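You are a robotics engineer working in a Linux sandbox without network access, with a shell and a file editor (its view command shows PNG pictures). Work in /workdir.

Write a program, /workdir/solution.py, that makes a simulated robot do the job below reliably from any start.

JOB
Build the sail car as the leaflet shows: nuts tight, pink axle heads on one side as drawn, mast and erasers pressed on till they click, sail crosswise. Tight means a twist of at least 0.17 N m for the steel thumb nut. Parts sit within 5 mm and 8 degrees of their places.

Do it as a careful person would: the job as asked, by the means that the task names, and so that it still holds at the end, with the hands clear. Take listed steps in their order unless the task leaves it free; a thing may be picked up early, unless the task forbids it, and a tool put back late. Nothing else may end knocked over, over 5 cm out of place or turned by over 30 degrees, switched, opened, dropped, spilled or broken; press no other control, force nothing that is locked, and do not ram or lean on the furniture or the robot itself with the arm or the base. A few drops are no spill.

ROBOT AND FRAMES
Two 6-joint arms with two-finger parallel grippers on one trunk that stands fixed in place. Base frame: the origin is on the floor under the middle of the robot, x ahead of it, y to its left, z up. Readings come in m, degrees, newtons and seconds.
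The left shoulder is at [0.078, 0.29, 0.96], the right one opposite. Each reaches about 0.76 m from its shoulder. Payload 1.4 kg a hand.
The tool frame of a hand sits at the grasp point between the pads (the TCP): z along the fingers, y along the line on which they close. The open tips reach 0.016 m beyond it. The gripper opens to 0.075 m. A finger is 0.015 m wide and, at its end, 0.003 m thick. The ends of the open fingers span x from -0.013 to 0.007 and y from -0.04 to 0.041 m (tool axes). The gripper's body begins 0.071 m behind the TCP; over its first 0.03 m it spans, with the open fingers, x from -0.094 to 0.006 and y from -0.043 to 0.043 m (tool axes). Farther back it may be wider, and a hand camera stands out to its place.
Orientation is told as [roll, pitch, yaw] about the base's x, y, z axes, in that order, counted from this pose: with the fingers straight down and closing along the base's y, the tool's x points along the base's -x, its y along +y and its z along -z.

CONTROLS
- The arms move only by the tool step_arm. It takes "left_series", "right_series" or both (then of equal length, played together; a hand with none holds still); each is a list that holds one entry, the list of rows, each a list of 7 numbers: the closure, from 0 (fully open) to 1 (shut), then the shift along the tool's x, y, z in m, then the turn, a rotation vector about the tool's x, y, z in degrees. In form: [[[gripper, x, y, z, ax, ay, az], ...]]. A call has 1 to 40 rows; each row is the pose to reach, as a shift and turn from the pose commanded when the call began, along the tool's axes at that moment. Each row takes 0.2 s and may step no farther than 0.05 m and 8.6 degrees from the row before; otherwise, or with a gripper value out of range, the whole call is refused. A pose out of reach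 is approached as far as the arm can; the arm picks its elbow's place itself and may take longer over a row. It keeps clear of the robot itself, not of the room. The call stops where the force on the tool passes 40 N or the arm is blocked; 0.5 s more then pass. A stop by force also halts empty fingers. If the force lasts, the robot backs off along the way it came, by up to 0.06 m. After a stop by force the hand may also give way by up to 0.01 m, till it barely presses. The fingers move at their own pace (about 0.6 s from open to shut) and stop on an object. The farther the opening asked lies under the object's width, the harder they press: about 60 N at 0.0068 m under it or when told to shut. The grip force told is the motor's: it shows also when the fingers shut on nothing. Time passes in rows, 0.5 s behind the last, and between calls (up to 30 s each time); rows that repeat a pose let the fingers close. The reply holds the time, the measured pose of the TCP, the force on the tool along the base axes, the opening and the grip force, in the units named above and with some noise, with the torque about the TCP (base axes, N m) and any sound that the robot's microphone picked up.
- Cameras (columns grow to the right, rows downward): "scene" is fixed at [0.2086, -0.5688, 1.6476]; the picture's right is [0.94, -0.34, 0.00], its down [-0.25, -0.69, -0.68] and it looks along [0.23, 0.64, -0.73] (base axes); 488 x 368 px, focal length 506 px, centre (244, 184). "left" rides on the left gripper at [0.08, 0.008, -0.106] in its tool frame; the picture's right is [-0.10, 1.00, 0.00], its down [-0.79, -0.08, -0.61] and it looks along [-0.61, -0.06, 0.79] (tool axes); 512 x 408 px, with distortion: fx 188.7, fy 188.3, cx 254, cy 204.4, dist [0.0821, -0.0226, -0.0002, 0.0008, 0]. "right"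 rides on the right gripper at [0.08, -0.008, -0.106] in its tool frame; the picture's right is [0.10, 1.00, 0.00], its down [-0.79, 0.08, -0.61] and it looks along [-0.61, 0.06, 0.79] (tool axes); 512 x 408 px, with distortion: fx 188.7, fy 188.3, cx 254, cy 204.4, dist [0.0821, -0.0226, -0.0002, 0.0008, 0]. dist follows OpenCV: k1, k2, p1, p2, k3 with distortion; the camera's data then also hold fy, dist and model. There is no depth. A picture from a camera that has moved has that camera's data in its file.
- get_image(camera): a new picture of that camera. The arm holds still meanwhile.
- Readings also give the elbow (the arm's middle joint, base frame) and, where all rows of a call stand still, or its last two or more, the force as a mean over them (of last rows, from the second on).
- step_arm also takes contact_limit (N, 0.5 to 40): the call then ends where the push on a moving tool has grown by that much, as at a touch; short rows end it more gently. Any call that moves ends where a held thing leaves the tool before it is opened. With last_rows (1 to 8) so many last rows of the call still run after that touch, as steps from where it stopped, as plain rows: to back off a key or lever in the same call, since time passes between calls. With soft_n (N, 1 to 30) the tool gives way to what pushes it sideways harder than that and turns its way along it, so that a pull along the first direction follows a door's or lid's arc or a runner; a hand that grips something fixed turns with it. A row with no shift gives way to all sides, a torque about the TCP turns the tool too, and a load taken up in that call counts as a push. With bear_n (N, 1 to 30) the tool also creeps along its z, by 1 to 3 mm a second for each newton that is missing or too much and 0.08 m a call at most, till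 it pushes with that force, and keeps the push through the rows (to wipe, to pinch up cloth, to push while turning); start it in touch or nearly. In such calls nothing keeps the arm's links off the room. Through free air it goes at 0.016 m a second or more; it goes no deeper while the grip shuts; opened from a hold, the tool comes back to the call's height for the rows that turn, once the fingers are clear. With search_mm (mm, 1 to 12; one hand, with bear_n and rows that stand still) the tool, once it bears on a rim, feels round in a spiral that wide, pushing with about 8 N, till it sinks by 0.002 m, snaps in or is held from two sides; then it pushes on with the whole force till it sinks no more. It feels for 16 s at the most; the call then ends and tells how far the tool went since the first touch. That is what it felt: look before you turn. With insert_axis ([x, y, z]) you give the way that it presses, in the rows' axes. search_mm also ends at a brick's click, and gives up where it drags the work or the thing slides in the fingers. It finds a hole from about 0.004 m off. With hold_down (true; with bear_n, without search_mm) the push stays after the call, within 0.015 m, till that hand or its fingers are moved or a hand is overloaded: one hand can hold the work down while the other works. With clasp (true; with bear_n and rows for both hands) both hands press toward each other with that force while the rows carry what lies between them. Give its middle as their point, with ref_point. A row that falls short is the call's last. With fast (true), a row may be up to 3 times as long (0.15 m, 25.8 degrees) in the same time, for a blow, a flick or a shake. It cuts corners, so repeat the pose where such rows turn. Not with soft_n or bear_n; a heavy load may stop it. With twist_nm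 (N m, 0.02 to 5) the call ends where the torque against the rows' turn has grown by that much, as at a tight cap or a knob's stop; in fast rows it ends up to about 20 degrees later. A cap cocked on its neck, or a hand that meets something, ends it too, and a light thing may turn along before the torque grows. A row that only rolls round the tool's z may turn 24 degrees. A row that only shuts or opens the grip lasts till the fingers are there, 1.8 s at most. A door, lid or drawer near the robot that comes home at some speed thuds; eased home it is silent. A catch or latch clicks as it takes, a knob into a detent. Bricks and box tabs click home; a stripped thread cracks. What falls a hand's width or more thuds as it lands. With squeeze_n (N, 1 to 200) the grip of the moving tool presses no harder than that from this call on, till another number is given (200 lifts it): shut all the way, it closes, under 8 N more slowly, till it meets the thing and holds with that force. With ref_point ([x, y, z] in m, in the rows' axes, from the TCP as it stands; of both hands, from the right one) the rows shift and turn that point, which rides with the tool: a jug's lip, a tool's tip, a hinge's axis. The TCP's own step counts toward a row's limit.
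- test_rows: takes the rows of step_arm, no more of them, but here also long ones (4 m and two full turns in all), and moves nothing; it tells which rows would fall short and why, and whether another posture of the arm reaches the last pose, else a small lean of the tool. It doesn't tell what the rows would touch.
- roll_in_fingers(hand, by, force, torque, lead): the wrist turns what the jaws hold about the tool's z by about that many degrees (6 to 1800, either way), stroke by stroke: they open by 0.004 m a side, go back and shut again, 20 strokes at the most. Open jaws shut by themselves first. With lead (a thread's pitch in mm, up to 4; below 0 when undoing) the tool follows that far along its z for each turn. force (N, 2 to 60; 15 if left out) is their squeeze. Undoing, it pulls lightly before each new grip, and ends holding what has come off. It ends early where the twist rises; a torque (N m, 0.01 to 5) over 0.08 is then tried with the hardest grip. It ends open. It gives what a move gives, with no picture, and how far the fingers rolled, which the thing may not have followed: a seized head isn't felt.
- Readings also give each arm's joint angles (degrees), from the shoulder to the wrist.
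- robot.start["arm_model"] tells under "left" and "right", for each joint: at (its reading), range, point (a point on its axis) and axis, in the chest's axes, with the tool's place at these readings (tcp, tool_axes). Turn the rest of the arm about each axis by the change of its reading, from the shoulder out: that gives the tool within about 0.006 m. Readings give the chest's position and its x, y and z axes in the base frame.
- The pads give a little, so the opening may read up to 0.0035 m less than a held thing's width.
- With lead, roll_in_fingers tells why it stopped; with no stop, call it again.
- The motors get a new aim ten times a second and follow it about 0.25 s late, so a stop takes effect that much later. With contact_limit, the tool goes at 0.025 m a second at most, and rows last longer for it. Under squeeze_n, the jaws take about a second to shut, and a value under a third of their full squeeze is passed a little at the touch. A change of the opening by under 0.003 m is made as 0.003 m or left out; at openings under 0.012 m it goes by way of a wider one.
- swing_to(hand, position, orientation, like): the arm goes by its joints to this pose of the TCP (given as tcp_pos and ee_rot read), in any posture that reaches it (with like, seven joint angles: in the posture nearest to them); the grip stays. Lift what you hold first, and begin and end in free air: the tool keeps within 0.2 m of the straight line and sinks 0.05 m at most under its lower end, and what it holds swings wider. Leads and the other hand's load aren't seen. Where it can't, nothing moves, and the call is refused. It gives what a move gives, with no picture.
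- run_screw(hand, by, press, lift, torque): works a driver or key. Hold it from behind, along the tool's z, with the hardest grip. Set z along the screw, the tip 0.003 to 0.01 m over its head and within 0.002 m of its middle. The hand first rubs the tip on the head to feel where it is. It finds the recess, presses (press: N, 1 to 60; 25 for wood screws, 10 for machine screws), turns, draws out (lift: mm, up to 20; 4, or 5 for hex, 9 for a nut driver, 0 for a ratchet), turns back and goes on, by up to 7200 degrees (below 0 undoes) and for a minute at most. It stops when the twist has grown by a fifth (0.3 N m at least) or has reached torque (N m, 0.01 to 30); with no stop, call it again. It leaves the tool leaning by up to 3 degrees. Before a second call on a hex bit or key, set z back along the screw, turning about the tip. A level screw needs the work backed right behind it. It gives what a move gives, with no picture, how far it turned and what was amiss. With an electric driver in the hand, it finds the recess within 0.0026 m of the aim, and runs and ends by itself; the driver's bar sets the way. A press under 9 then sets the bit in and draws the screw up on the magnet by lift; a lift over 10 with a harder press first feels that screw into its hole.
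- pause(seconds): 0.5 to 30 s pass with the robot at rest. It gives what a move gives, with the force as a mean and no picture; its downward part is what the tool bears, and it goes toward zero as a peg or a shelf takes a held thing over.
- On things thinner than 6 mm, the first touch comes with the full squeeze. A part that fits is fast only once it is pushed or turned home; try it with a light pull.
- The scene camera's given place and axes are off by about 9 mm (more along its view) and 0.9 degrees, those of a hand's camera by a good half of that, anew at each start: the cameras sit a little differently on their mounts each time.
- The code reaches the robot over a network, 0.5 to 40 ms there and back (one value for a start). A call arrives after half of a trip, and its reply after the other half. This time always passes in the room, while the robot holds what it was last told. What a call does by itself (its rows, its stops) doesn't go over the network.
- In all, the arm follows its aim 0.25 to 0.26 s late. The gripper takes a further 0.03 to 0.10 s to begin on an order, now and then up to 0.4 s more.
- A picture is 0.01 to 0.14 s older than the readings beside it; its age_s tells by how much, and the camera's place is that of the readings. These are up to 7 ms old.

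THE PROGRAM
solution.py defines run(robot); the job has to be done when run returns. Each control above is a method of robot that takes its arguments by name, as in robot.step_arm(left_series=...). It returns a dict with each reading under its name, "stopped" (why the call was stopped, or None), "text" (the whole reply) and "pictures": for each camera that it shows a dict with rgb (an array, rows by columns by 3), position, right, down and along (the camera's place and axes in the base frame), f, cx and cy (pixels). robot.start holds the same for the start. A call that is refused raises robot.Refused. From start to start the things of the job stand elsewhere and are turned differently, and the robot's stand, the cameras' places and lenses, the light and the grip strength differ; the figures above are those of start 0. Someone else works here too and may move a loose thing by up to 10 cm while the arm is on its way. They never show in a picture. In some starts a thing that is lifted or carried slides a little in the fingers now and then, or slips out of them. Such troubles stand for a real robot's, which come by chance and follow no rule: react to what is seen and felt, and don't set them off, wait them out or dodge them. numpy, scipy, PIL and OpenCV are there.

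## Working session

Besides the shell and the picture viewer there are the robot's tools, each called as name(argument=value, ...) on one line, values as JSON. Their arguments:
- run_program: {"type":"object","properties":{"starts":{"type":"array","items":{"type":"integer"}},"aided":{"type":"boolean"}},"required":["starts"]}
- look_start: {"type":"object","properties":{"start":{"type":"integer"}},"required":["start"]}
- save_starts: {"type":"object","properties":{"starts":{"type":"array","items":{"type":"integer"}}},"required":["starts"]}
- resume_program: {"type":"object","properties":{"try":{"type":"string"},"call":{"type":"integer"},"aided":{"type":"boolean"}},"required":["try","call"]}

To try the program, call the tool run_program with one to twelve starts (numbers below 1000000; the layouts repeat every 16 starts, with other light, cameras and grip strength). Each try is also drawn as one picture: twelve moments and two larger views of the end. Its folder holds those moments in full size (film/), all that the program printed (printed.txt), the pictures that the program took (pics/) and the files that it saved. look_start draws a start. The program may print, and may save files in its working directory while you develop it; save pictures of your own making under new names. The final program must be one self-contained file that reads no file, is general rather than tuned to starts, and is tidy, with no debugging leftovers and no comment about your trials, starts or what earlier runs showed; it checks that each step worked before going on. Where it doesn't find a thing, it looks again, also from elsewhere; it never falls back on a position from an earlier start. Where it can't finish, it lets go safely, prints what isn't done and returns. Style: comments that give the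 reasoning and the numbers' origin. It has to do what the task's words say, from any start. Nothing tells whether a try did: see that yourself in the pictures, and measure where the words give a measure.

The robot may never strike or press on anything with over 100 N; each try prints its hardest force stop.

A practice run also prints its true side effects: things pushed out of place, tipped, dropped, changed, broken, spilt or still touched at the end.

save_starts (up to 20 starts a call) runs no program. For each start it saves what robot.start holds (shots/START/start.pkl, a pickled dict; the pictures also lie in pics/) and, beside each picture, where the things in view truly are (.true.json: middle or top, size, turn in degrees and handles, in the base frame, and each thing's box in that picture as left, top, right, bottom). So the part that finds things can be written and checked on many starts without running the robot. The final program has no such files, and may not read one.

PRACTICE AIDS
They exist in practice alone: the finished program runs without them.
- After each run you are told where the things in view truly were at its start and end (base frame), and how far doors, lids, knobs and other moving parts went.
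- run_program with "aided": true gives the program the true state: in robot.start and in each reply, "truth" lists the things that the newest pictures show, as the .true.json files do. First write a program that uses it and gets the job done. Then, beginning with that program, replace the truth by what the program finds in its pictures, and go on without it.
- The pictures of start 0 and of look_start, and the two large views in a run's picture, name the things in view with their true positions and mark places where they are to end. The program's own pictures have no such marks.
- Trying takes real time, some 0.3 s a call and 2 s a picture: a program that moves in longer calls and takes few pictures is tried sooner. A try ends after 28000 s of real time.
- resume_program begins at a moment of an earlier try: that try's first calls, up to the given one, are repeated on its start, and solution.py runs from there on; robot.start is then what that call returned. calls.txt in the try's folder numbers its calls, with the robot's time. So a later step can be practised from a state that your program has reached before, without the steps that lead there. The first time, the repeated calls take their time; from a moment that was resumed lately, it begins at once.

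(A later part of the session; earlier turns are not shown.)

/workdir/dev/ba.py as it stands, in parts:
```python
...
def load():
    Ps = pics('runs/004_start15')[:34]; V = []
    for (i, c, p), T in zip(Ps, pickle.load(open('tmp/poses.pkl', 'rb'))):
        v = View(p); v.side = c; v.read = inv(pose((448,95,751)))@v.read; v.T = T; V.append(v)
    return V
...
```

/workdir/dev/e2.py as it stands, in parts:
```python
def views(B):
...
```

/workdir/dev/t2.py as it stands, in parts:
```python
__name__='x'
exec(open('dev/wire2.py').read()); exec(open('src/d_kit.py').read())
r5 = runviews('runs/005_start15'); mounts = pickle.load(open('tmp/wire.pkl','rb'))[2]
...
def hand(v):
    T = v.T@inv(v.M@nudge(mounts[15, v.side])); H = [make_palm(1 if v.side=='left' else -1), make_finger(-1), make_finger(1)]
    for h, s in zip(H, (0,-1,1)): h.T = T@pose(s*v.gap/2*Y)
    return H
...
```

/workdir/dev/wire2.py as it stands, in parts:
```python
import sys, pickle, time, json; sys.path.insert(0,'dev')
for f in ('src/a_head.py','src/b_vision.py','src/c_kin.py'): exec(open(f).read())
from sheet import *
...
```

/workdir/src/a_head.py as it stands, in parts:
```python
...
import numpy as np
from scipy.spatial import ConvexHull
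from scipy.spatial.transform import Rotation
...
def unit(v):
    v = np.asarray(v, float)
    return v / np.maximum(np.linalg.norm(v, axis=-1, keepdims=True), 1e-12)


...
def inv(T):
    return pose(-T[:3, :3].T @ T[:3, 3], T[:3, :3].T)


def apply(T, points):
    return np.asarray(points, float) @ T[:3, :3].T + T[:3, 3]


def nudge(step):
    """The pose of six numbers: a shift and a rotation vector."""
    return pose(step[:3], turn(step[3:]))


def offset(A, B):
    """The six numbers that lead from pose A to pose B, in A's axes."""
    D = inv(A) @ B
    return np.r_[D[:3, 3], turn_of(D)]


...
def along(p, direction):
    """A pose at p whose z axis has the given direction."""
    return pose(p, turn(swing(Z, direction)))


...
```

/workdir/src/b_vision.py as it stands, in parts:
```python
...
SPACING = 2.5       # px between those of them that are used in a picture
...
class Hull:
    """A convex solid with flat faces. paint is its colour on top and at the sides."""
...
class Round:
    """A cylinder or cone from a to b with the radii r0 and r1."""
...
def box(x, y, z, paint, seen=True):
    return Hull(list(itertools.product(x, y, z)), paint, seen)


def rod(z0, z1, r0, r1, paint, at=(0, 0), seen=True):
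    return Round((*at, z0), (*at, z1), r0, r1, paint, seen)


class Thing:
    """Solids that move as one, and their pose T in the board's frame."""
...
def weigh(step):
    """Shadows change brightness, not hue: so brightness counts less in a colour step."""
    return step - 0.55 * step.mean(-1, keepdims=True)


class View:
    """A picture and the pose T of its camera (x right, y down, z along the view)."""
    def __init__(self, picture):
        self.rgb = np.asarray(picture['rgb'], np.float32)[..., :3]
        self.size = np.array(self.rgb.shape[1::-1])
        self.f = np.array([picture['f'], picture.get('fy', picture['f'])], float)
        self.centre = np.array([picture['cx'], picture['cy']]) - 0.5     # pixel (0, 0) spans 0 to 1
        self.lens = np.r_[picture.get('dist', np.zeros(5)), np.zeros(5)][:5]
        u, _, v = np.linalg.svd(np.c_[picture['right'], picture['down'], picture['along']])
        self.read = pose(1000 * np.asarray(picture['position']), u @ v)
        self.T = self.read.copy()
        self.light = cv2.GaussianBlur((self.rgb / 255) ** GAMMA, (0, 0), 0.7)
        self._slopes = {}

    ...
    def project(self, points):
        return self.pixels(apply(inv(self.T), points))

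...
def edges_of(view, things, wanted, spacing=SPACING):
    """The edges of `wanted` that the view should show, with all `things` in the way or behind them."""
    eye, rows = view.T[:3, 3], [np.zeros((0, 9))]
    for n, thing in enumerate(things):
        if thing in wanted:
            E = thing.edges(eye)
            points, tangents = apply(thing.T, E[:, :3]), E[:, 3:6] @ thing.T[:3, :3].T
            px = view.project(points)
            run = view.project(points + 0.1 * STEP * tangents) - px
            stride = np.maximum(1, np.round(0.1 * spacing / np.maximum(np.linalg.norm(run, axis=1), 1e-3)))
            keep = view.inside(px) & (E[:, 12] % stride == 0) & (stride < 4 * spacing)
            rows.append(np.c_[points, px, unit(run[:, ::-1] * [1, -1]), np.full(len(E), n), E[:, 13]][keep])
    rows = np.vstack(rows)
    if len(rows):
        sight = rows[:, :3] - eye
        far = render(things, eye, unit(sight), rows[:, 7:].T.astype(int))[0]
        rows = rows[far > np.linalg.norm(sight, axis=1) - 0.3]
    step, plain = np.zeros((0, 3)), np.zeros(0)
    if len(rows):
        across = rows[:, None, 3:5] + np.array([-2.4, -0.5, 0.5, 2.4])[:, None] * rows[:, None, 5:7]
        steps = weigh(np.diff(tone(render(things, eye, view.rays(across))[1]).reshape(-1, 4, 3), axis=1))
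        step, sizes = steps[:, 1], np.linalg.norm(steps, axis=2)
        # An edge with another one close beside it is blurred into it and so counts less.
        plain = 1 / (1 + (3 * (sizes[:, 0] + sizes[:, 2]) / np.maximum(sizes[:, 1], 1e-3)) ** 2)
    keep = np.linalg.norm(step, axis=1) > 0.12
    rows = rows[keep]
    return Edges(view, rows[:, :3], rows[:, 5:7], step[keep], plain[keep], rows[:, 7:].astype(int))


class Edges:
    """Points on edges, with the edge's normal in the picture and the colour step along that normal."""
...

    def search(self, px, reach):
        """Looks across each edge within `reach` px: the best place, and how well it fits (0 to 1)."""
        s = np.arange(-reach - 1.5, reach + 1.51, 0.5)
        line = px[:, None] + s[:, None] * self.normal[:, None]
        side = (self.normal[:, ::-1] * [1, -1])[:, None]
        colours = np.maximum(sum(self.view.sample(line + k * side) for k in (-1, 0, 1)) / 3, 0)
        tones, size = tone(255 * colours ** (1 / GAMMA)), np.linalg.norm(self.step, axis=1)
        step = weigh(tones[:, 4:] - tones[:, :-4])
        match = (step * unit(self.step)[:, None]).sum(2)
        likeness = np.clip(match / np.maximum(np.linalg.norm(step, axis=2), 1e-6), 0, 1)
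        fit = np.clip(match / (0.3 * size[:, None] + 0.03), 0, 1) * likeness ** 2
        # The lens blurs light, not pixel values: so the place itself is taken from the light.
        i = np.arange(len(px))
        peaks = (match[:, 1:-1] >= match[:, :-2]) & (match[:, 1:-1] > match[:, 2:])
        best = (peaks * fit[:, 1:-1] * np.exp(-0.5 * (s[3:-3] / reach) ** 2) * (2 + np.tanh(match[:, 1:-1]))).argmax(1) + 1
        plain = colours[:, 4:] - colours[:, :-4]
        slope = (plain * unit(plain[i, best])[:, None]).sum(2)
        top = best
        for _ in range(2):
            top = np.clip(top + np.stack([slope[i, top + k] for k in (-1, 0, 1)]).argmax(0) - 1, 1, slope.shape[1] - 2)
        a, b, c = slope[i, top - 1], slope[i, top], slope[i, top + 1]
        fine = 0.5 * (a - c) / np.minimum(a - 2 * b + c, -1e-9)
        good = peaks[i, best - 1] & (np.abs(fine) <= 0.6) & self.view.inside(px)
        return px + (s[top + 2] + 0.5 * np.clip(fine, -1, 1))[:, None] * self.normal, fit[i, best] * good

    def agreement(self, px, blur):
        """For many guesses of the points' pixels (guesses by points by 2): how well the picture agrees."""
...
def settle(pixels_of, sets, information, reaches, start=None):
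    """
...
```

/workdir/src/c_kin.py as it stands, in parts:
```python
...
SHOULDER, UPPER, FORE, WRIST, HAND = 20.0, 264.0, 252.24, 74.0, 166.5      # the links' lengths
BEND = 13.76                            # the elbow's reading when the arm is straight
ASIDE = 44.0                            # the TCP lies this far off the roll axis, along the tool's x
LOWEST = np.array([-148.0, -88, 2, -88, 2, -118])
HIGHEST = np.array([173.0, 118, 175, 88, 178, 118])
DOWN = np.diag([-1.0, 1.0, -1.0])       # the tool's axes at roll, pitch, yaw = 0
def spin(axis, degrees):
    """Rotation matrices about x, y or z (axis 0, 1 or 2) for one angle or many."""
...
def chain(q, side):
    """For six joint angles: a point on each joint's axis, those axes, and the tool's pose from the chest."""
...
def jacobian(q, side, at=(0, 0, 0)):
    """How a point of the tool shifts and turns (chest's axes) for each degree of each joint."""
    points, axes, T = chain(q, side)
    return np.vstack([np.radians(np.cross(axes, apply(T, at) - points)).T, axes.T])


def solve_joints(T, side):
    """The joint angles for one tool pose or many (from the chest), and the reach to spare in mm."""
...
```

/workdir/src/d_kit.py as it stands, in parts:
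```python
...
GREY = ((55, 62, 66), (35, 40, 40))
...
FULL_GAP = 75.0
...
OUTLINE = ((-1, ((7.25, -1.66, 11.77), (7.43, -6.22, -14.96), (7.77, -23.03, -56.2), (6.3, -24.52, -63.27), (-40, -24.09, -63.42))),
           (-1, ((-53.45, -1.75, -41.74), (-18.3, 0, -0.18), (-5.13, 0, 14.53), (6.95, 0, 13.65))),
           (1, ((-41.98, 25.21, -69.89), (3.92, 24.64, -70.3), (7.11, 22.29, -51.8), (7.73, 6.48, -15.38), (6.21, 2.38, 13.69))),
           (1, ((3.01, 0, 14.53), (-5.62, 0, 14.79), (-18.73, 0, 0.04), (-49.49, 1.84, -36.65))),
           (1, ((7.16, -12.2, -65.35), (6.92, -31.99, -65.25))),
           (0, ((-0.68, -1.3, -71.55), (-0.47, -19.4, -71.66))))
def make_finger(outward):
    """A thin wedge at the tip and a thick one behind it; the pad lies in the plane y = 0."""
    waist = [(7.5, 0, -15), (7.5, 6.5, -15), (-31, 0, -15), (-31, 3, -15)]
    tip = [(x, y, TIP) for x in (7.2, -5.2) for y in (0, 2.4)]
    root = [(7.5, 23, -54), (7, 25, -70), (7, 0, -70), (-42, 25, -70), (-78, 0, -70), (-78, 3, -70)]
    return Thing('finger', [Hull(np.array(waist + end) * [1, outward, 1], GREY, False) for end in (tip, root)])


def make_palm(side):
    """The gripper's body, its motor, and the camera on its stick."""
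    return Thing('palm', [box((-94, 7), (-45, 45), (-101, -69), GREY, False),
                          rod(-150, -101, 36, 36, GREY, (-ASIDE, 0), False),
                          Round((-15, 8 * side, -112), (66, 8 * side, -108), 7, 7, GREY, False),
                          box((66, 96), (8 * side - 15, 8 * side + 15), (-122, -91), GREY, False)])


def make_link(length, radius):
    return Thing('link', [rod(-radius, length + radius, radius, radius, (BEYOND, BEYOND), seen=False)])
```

View /workdir/tmp/a.png

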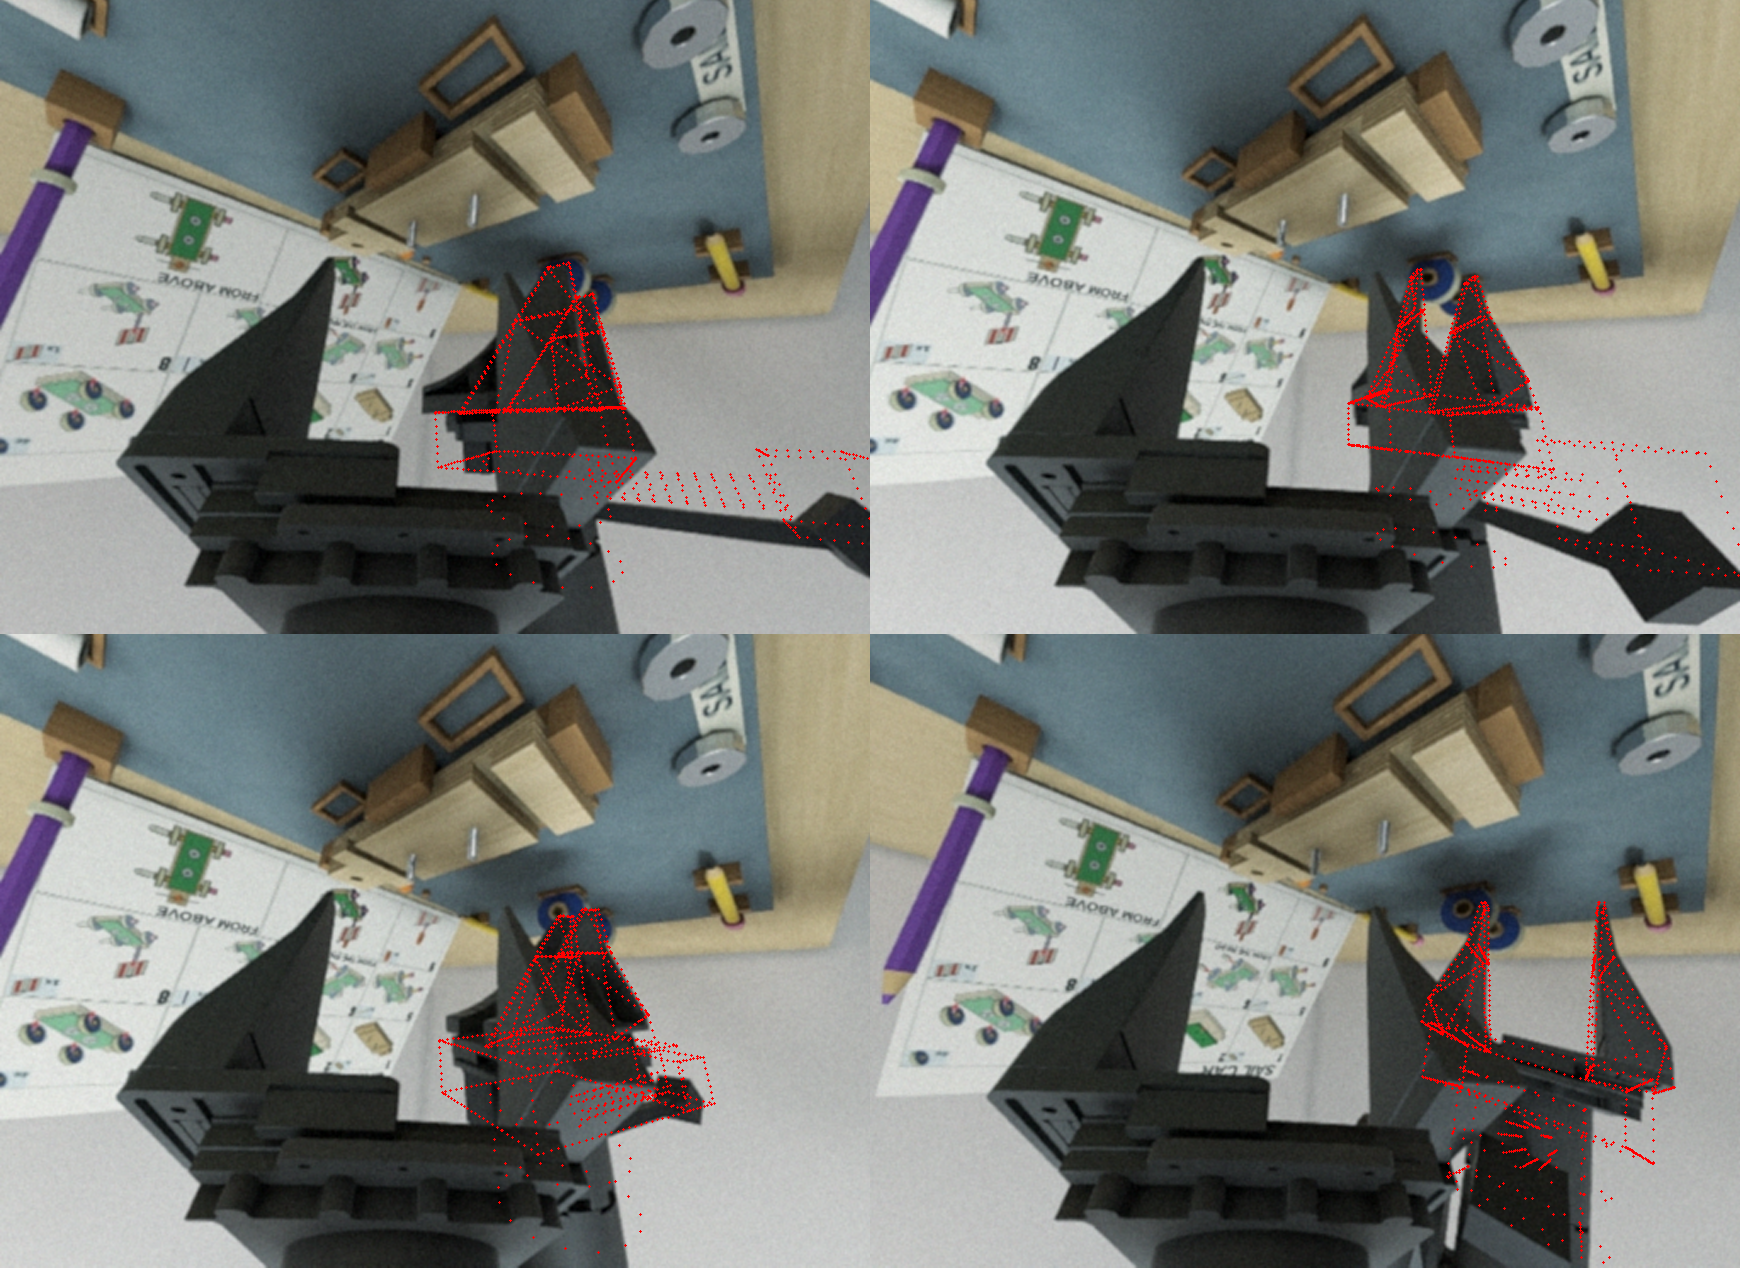

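```bash
cd /workdir; python - <<'EOF'
s=open('src/d_kit.py').read()
s=s.replace('''    root = [(7.5, 23, -54), (7, 25, -70), (7, 0, -70), (-42, 25, -70), (-78, 0, -70), (-78, 3, -70)]
    return Thing('finger', [Hull(np.array(waist + end) * [1, outward, 1], GREY, False) for end in (tip, root)])''',
'''    root = [(7.5, 23, -54), (7, 25, -70), (7, 0, -70), (-42, 25, -70), (-78, 0, -70), (-78, 3, -70)]
    heel = [(x, y, z) for x, z in ((-55, -44), (-55, -70), (-96, -70), (-96, -62)) for y in (0, 8)]
    return Thing('finger', [Hull(np.array(corners) * [1, outward, 1], GREY, False)
                            for corners in (waist + tip, waist + root, heel)])''')
s=s.replace('''    return Thing('palm', [box((-94, 7), (-45, 45), (-101, -69), GREY, False),
                          rod(-150, -101, 36, 36, GREY, (-ASIDE, 0), False),
                          Round((-15, 8 * side, -112), (66, 8 * side, -108), 7, 7, GREY, False),
                          box((66, 96), (8 * side - 15, 8 * side + 15), (-122, -91), GREY, False)])''',
'''    camera = list(itertools.product((-18, 18), (-17, 17), (-32, 2))) @ spin(1, 37.5)
    return Thing('palm', [box((-94, 7), (-47, 47), (-101, -69), GREY, False),
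                          rod(-150, -101, 36, 36, GREY, (-ASIDE, 0), False),
                          Round((-15, 0, -135), (85, 8 * side, -126), 7, 7, GREY, False),
                          Hull(camera + [80, 8 * side, -106], GREY, False)])''')
open('src/d_kit.py','w').write(s)
s=open('src/b_vision.py').read()
s+='''

def guess(sets, pixels_of, doubt):
    """
    A rough start for settle: draws many shifts and turns from the covariance `doubt`, keeps those that
    agree best with the pictures, and draws again round them. pixels_of(shifts, rotations) gives the pixels.
    """
    random, middle = np.random.default_rng(0), np.zeros(6)
    for _ in range(4):
        draws = random.multivariate_normal(middle, 1.5 * doubt, 700, method='eigh')
        draws[0] = middle
        pixels = pixels_of(draws[:, :3], Rotation.from_rotvec(draws[:, 3:], degrees=True).as_matrix())
        spread = max(np.median(np.linalg.norm(px[:50] - px[0], axis=2)) for px in pixels)
        if spread < 1.5:
            break
        blur = 4 if spread > 12 else 2.5 if spread > 5 else 1.5
        best = np.argsort(-sum(len(e) * e.agreement(px, blur) for e, px in zip(sets, pixels)))[:8]
        middle, doubt = draws[best[0]], 0.5 * np.cov(draws[best].T) + 0.06 * doubt
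    return middle


class Fit:
    """
    Moves cameras and loose things till the things' edges lie on those in the pictures. `loose` gives for
    each view or thing that may move a frame and the covariance of its shift and turn in that frame.
    `riders` tells which things move along with which view. Only the `wanted` things' edges are used.
    """

    def __init__(self, views, things, wanted, loose, riders):
        self.views, self.things, self.wanted, self.loose, self.riders = views, things, wanted, loose, riders
        self.movers = list(loose)
        self.homes = {m: m.T for m in self.movers + list(riders)}
        self.x = np.zeros(6 * len(loose))
        for mover in self.movers:
            self.roughly(mover)
        information = block_diag(*[np.linalg.inv(doubt) for _, doubt in loose.values()])
        for spacing, reaches in ((5, (5, 3)), (SPACING, (3, 2, 1.5))):
            self.sets = [edges_of(view, things, wanted, spacing) for view in views]
            self.sets = [e for e in self.sets if len(e)]
            self.doubts, self.hits = np.linalg.inv(information), np.zeros(0, bool)
            if self.sets:
                self.x, self.doubts, self.hits = settle(self.projector(), self.sets, information, reaches, self.x)
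            self.move(self.x)

    def block(self, mover):
        return slice(6 * self.movers.index(mover), 6 * self.movers.index(mover) + 6)

    def move(self, x):
        steps = {m: frame @ nudge(x[self.block(m)]) @ inv(frame) for m, (frame, _) in self.loose.items()}
        for m, home in self.homes.items():
            m.T = steps.get(self.riders.get(m), np.eye(4)) @ steps.get(m, np.eye(4)) @ home

    def projector(self):
        groups = [[(thing, e.source == n, apply(inv(thing.T), e.points[e.source == n]))
                   for n, thing in enumerate(self.things) if thing in self.homes and (e.source == n).any()]
                  for e in self.sets]

        def pixels_of(x):
            self.move(x)
            pixels = []
            for edges, group in zip(self.sets, groups):
                points = edges.points.copy()
                for thing, own, local in group:
                    points[own] = apply(thing.T, local)
                pixels.append(edges.view.project(points))
            return pixels
        return pixels_of

    def roughly(self, mover):
        """Searches for one mover alone, where it may be farther off than settle reaches."""
        frame, doubt = self.loose[mover]
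        if np.sqrt(np.trace(doubt[:3, :3])) + 2 * np.sqrt(np.trace(doubt[3:, 3:])) < 4.5:
            return
        camera = mover in self.views
        if camera:
            sets = [edges_of(mover, self.things, [t for t in self.wanted if t not in self.riders], 9)]
        else:
            sets = [edges_of(view, self.things, [mover], 4) for view in self.views]
        sets = [e.every(1 + len(e) // 200) for e in sets if len(e) > 5]
        frame = mover.T @ inv(self.homes[mover]) @ frame

        def pixels_of(shifts, turns):
            local = [apply(inv(frame), e.points) for e in sets]
            moved = [(p - shifts[:, None]) @ turns if camera else p @ turns.swapaxes(1, 2) + shifts[:, None] for p in local]
            return [e.view.project(apply(frame, p)) for e, p in zip(sets, moved)]
        if sets:
            self.x[self.block(mover)] = guess(sets, pixels_of, doubt)
            self.move(self.x)

    def doubt(self, mover):
        return self.doubts[self.block(mover), self.block(mover)]

    def share(self, things, view=None):
        """Which share of these things' edges was found; a handful of points counts for little."""
        if not self.sets:
            return 0.0
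        numbers = [n for n, thing in enumerate(self.things) if thing in things]
        weight = np.concatenate([e.plain * np.isin(e.source, numbers) * (view in (None, e.view)) for e in self.sets])
        return float(weight @ self.hits / (weight.sum() + 3))
'''
s=s.replace("rows[:, 7:].astype(int))\n\n\nclass Edges","rows[:, 7].astype(int))\n\n\nclass Edges")
s=s.replace('''    def search(self, px, reach):''','''    def every(self, n):
        return Edges(self.view, self.points[::n], self.normal[::n], self.step[::n], self.plain[::n], self.source[::n])

    def search(self, px, reach):''')
open('src/b_vision.py','w').write(s)
s=open('src/a_head.py').read()
s=s.replace("from scipy.spatial import ConvexHull","from scipy.linalg import block_diag\nfrom scipy.spatial import ConvexHull")
s+='''

def spread(*deviations):
    """The covariance of independent numbers with these standard deviations."""
    return np.diag(np.square(deviations).astype(float))


def between(A, B, share):
    """The pose on the straight way from A to B."""
    return A @ nudge(share * offset(A, B))
'''
open('src/a_head.py','w').write(s)
EOF
cat > src/e_arm.py <<'EOF'


# ---------------------------------------------------------------------------------------------
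# An arm: where its hand truly is, and how it has to be told to get somewhere.
# ---------------------------------------------------------------------------------------------

STIFFNESS = np.array([80.0, 80, 80, 10, 10, 10])        # N m a radian that a joint trails its aim
FRICTION = np.array([0.17, 0.3, 0.17, 0.27, 0.27, 0.24])    # degrees that a moving joint trails for friction
PARKED = np.array([0.0, 0, 100, 75, 90, 0])             # folded up in front of its shoulder, clear of the kit


class Trouble(Exception):
    """Something has gone otherwise than planned."""


class Flaws:
    """
    The readings miss the hand by some mm and degrees. Nearly all of that comes from the joints' zeros, their
    sag under the arm's weight, the board's place and the camera's mount. These 24 numbers are fitted to the
    places that the camera has found for the hand. What is left over is passed on to postures near by.
    """
    PRIOR = np.r_[[2.5] * 6, 0.01, 0.2, 0.3, 0.8, 0.8, 0.5, 20, 20, 4, 0.3, 0.3, 2, 0.5, 0.5, 0.5, 0.2, 0.2, 0.2] ** 2
    NEAR, ANEW = spread(0.7, 0.7, 0.7, 0.12, 0.12, 0.12), spread(0.25, 0.25, 0.25, 0.05, 0.05, 0.05)

    def __init__(self, side, chest):
        self.side, self.chest, self.x, self.fixes = side, chest, np.zeros(24), []
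        self.postures, self.weights = np.zeros((0, 6)), np.zeros((0, 6))
        self.slopes, self.inverse = np.zeros((0, 24)), np.zeros((0, 0))

    @property
    def base(self):
        """The chest's pose in the board's frame."""
        return nudge(self.x[12:18]) @ self.chest

    def weight(self, q):
        """The torques, in N m, of about a kilogram each at the elbow, the wrist and the gripper."""
        points, axes, T = chain(q, self.side)
        levers = np.array([points[2], points[3], apply(T, (-40, 0, -130))])[:, None] - points
        return -0.00981 * (np.cross(axes, levers)[..., 2] * (np.arange(6) < [[2], [3], [6]])).sum(0)

    def bent(self, q):
        return q + self.x[:6] + self.x[6:12] * self.weight(q)

    def likeness(self, q):
        return np.exp(-0.5 * (((q - self.postures) / [15, 15, 20, 25, 25, 40]) ** 2).sum(1))

    def tip(self, q):
        return nudge(self.x[18:] + self.NEAR @ (self.likeness(q) @ self.weights))

    def pose(self, q):
        """The tool's true pose at these readings."""
        return self.base @ chain(self.bent(q), self.side)[2] @ self.tip(q)

    def joints(self, T):
        """The readings at which the tool truly has this pose."""
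        q = solve_joints(inv(self.base) @ T, self.side)[0]
        for _ in range(2):
            q = q + solve_joints(inv(self.base) @ T @ inv(self.tip(q)), self.side)[0] - self.bent(q)
        return q

    def many_joints(self, T):
        """The same, roughly, for many poses; and the reach that is left to the arm as it is told."""
        q, spare = solve_joints(inv(self.base) @ T, self.side)
        typical = np.array([0.0, 40, 80, 40, 90, 0])
        q = q + typical - self.bent(typical)
        told = (UPPER + FORE) * (1 - np.cos(np.radians(np.maximum(q[..., 2] - BEND, 0)) / 2))
        return q, np.minimum(spare, told)

    def slope(self, q):
        """The tool's pose without the part passed on, and how it goes with each of the 24 numbers."""
        bent = self.bent(q)
        flange = chain(bent, self.side)[2]
        T = self.base @ flange @ nudge(self.x[18:])
        J = block_diag(flange[:3, :3].T, flange[:3, :3].T) @ jacobian(bent, self.side)
        board = block_diag(T[:3, :3].T, T[:3, :3].T)
        board[:3, 3:] = T[:3, :3].T @ np.radians(np.cross(np.eye(3), T[:3, 3])).T
        return T, np.c_[J, J * self.weight(q), board, np.eye(6)]

    def learn(self, q, T, doubt):
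        self.fixes = self.fixes[-44:] + [(q, T, doubt)]
        self.postures = np.array([fix[0] for fix in self.fixes])
        rest = np.kron([self.likeness(q) for q in self.postures], self.NEAR)
        rest += block_diag(*[fix[2] + self.ANEW for fix in self.fixes])
        for _ in range(3 if len(self.fixes) < 4 else 1):
            poses, slopes = zip(*[self.slope(q) for q in self.postures])
            self.slopes = np.vstack(slopes)
            misses = np.concatenate([offset(T, fix[1]) for T, fix in zip(poses, self.fixes)])
            self.inverse = np.linalg.inv(self.slopes * self.PRIOR @ self.slopes.T + rest)
            weights = self.inverse @ (misses + self.slopes @ self.x)
            self.x, self.weights = self.PRIOR * (weights @ self.slopes), weights.reshape(-1, 6)

    def doubt(self, q):
        """The covariance of pose(q), in the tool's frame."""
        slope = self.slope(q)[1]
        shared = slope * self.PRIOR @ self.slopes.T + np.kron(self.likeness(q), self.NEAR)
        return slope * self.PRIOR @ slope.T + self.NEAR + self.ANEW - shared @ self.inverse @ shared.T


class Arm:
    """q: the joints as read. aim: as last told. T: the tool's true pose. load, hold: a part, and its pose in the tool."""

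    def __init__(self, name, start):
        self.name, self.side = name, 1 if name == 'left' else -1
        self.chest = pose(1000 * np.asarray(start['chest position']), np.array(start['chest axes']).T)
        self.flaws = Flaws(self.side, self.chest)
        self.palm, self.fingers = make_palm(self.side), [make_finger(-1), make_finger(1)]
        self.links = [make_link(FORE, 34), make_link(WRIST - 10, 36), make_link(0, 38)]
        self.hand = [self.palm] + self.fingers
        self.load = self.hold = None
        self.take(start)
        self.aim, self.opening = self.q, FULL_GAP
        self.mount = inv(self.read) @ View(start['pictures'][name]).T

    def take(self, reply):
        R = Rotation.from_euler('xyz', reply[self.name + '_ee_rot'], degrees=True).as_matrix() @ DOWN
        self.read = pose(1000 * np.asarray(reply[self.name + '_tcp_pos']), R)
        self.q = solve_joints(inv(self.chest) @ self.read, self.side)[0]
        self.gap = 1000 * reply[self.name + '_finger_gap']
        self.refresh()

    def refresh(self):
        self.T = self.flaws.pose(self.q)
        self.show()

    def show(self, q=None, T=None, gap=None):
        """Puts the arm's model, with its load, in a posture (by default the present one) and returns its things."""
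        if q is None:
            q, T = self.q, self.T
        points, _, flange = chain(self.flaws.bent(q), self.side)
        base = self.flaws.base
        points, T = apply(base, points), base @ flange if T is None else T
        self.palm.T = T
        for finger, outward in zip(self.fingers, (-1, 1)):
            finger.T = T @ pose(outward * (self.gap if gap is None else gap) / 2 * Y)
        for link, a, b in zip(self.links, points[2:], points[3:]):
            link.T = along(a, b - a)
        if self.load:
            self.load.T = T @ self.hold
        return self.things

    @property
    def things(self):
        return self.hand + self.links + ([self.load] if self.load else [])

    def rows(self, aims):
        """step_arm's rows for a series of joint aims."""
        origin, closure = chain(self.aim, self.side)[2], float(np.clip(1 - self.opening / FULL_GAP, 0, 1))
        steps = [offset(origin, chain(q, self.side)[2]) for q in aims]
        return [[closure, *map(float, step[:3] / 1000), *map(float, step[3:])] for step in steps]

    def paced(self, corners, pace=45.0, degrees=8.0):
        """Joint aims, a row apart, through the corners; a row goes `pace` mm or so many degrees at the most."""
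        corners = np.array(corners)
        fine = np.vstack([corners[:1]] + [np.linspace(a, b, 2 + int(np.abs(b - a).max() / 3))[1:]
                                          for a, b in zip(corners, corners[1:])])
        poses = [chain(q, self.side)[2] for q in fine]
        steps = np.array([offset(A, B) for A, B in zip(poses, poses[1:])])
        lengths = np.maximum(np.linalg.norm(steps[:, :3], axis=1) / pace, np.linalg.norm(steps[:, 3:], axis=1) / degrees)
        way = np.r_[0, np.cumsum(lengths + 1e-9)]
        # A soft arm swings, so the speed builds up and dies down over two rows.
        for n in itertools.count(1):
            speed = np.minimum(1, np.minimum(np.arange(1, n + 1), np.arange(n, 0, -1)) / 2.5)
            if speed.sum() >= way[-1]:
                at = np.cumsum(speed) / speed.sum() * way[-1]
                return list(np.array([np.interp(at, way, column) for column in fine.T]).T)

    def strain(self, q, force, at):
        """By how many degrees the joints' aims must lead, for a point `at` of the tool to push with this force."""
        J = jacobian(self.flaws.bent(q), self.side, at)[:3]
        return np.degrees(np.degrees(J.T @ (self.flaws.base[:3, :3].T @ force)) / 1000 / STIFFNESS)

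    def unease(self, T):
        """For many tool poses: how awkward each is (infinite out of reach), and the joints."""
        q, spare = self.flaws.many_joints(T)
        margin = np.minimum(q - LOWEST, HIGHEST - q).min(-1)
        cost = (np.maximum(45 - spare, 0) / 20) ** 2 + (np.maximum(20 - margin, 0) / 10) ** 2
        cost += ((q[..., 4] - 90) / 70) ** 2 + (q[..., 5] / 150) ** 2
        # A nearly straight arm sticks: it needs 10 mm to spare, which bends the elbow by 22 degrees.
        return np.where((spare > 10) & (margin > 4), cost, np.inf), q

    def calibrate(self, views):
        """Finds the camera's place on the hand from the outline of the open fingers."""
        points, runs = [], []
        for finger, corners in OUTLINE:
            corners = (np.array(corners) + finger * FULL_GAP / 2 * Y) * [1, self.side, 1]
            for a, b in zip(corners, corners[1:]):
                for share in np.linspace(0.08, 0.92, 4 + int(np.linalg.norm(b - a) / 2)):
                    points.append(a + share * (b - a))
                    runs.append(unit(b - a))
        points, runs = apply(inv(self.mount), points), np.array(runs) @ self.mount[:3, :3]
        run = views[0].pixels(points + 0.1 * runs) - views[0].pixels(points)
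        dark_to_light = np.tile(weigh(np.full(3, 0.9)), (len(points), 1))
        sets = [Edges(view, points, self.side * unit(run[:, ::-1] * [-1, 1]), dark_to_light, np.ones(len(points)))
                for view in views]
        doubt = spread(3.5, 3.5, 5.5, 0.35, 0.35, 0.35)     # as the task gives it: 5 mm and half a degree
        start = guess(sets, lambda shifts, turns: [v.pixels((points - shifts[:, None]) @ turns) for v in views], doubt)
        x, _, hits = settle(lambda x: [v.pixels(apply(inv(nudge(x)), points)) for v in views], sets,
                            np.linalg.inv(doubt), (4, 3, 2, 1.5), start)
        if hits.mean() > 0.6:
            self.mount = self.mount @ nudge(x)
        return hits.mean() > 0.6
EOF
sed -i 's/        self.read = pose(1000 \* np.asarray(picture\[.position.\]), u @ v)\n//' src/b_vision.py; python - <<'EOF'
s=open('/workdir/src/b_vision.py').read()
s=s.replace("""        self.read = pose(1000 * np.asarray(picture['position']), u @ v)
        self.T = self.read.copy()
""","""        self.T = pose(1000 * np.asarray(picture['position']), u @ v)
""")
open('/workdir/src/b_vision.py','w').write(s)
EOF
```

```text
(no output)
```

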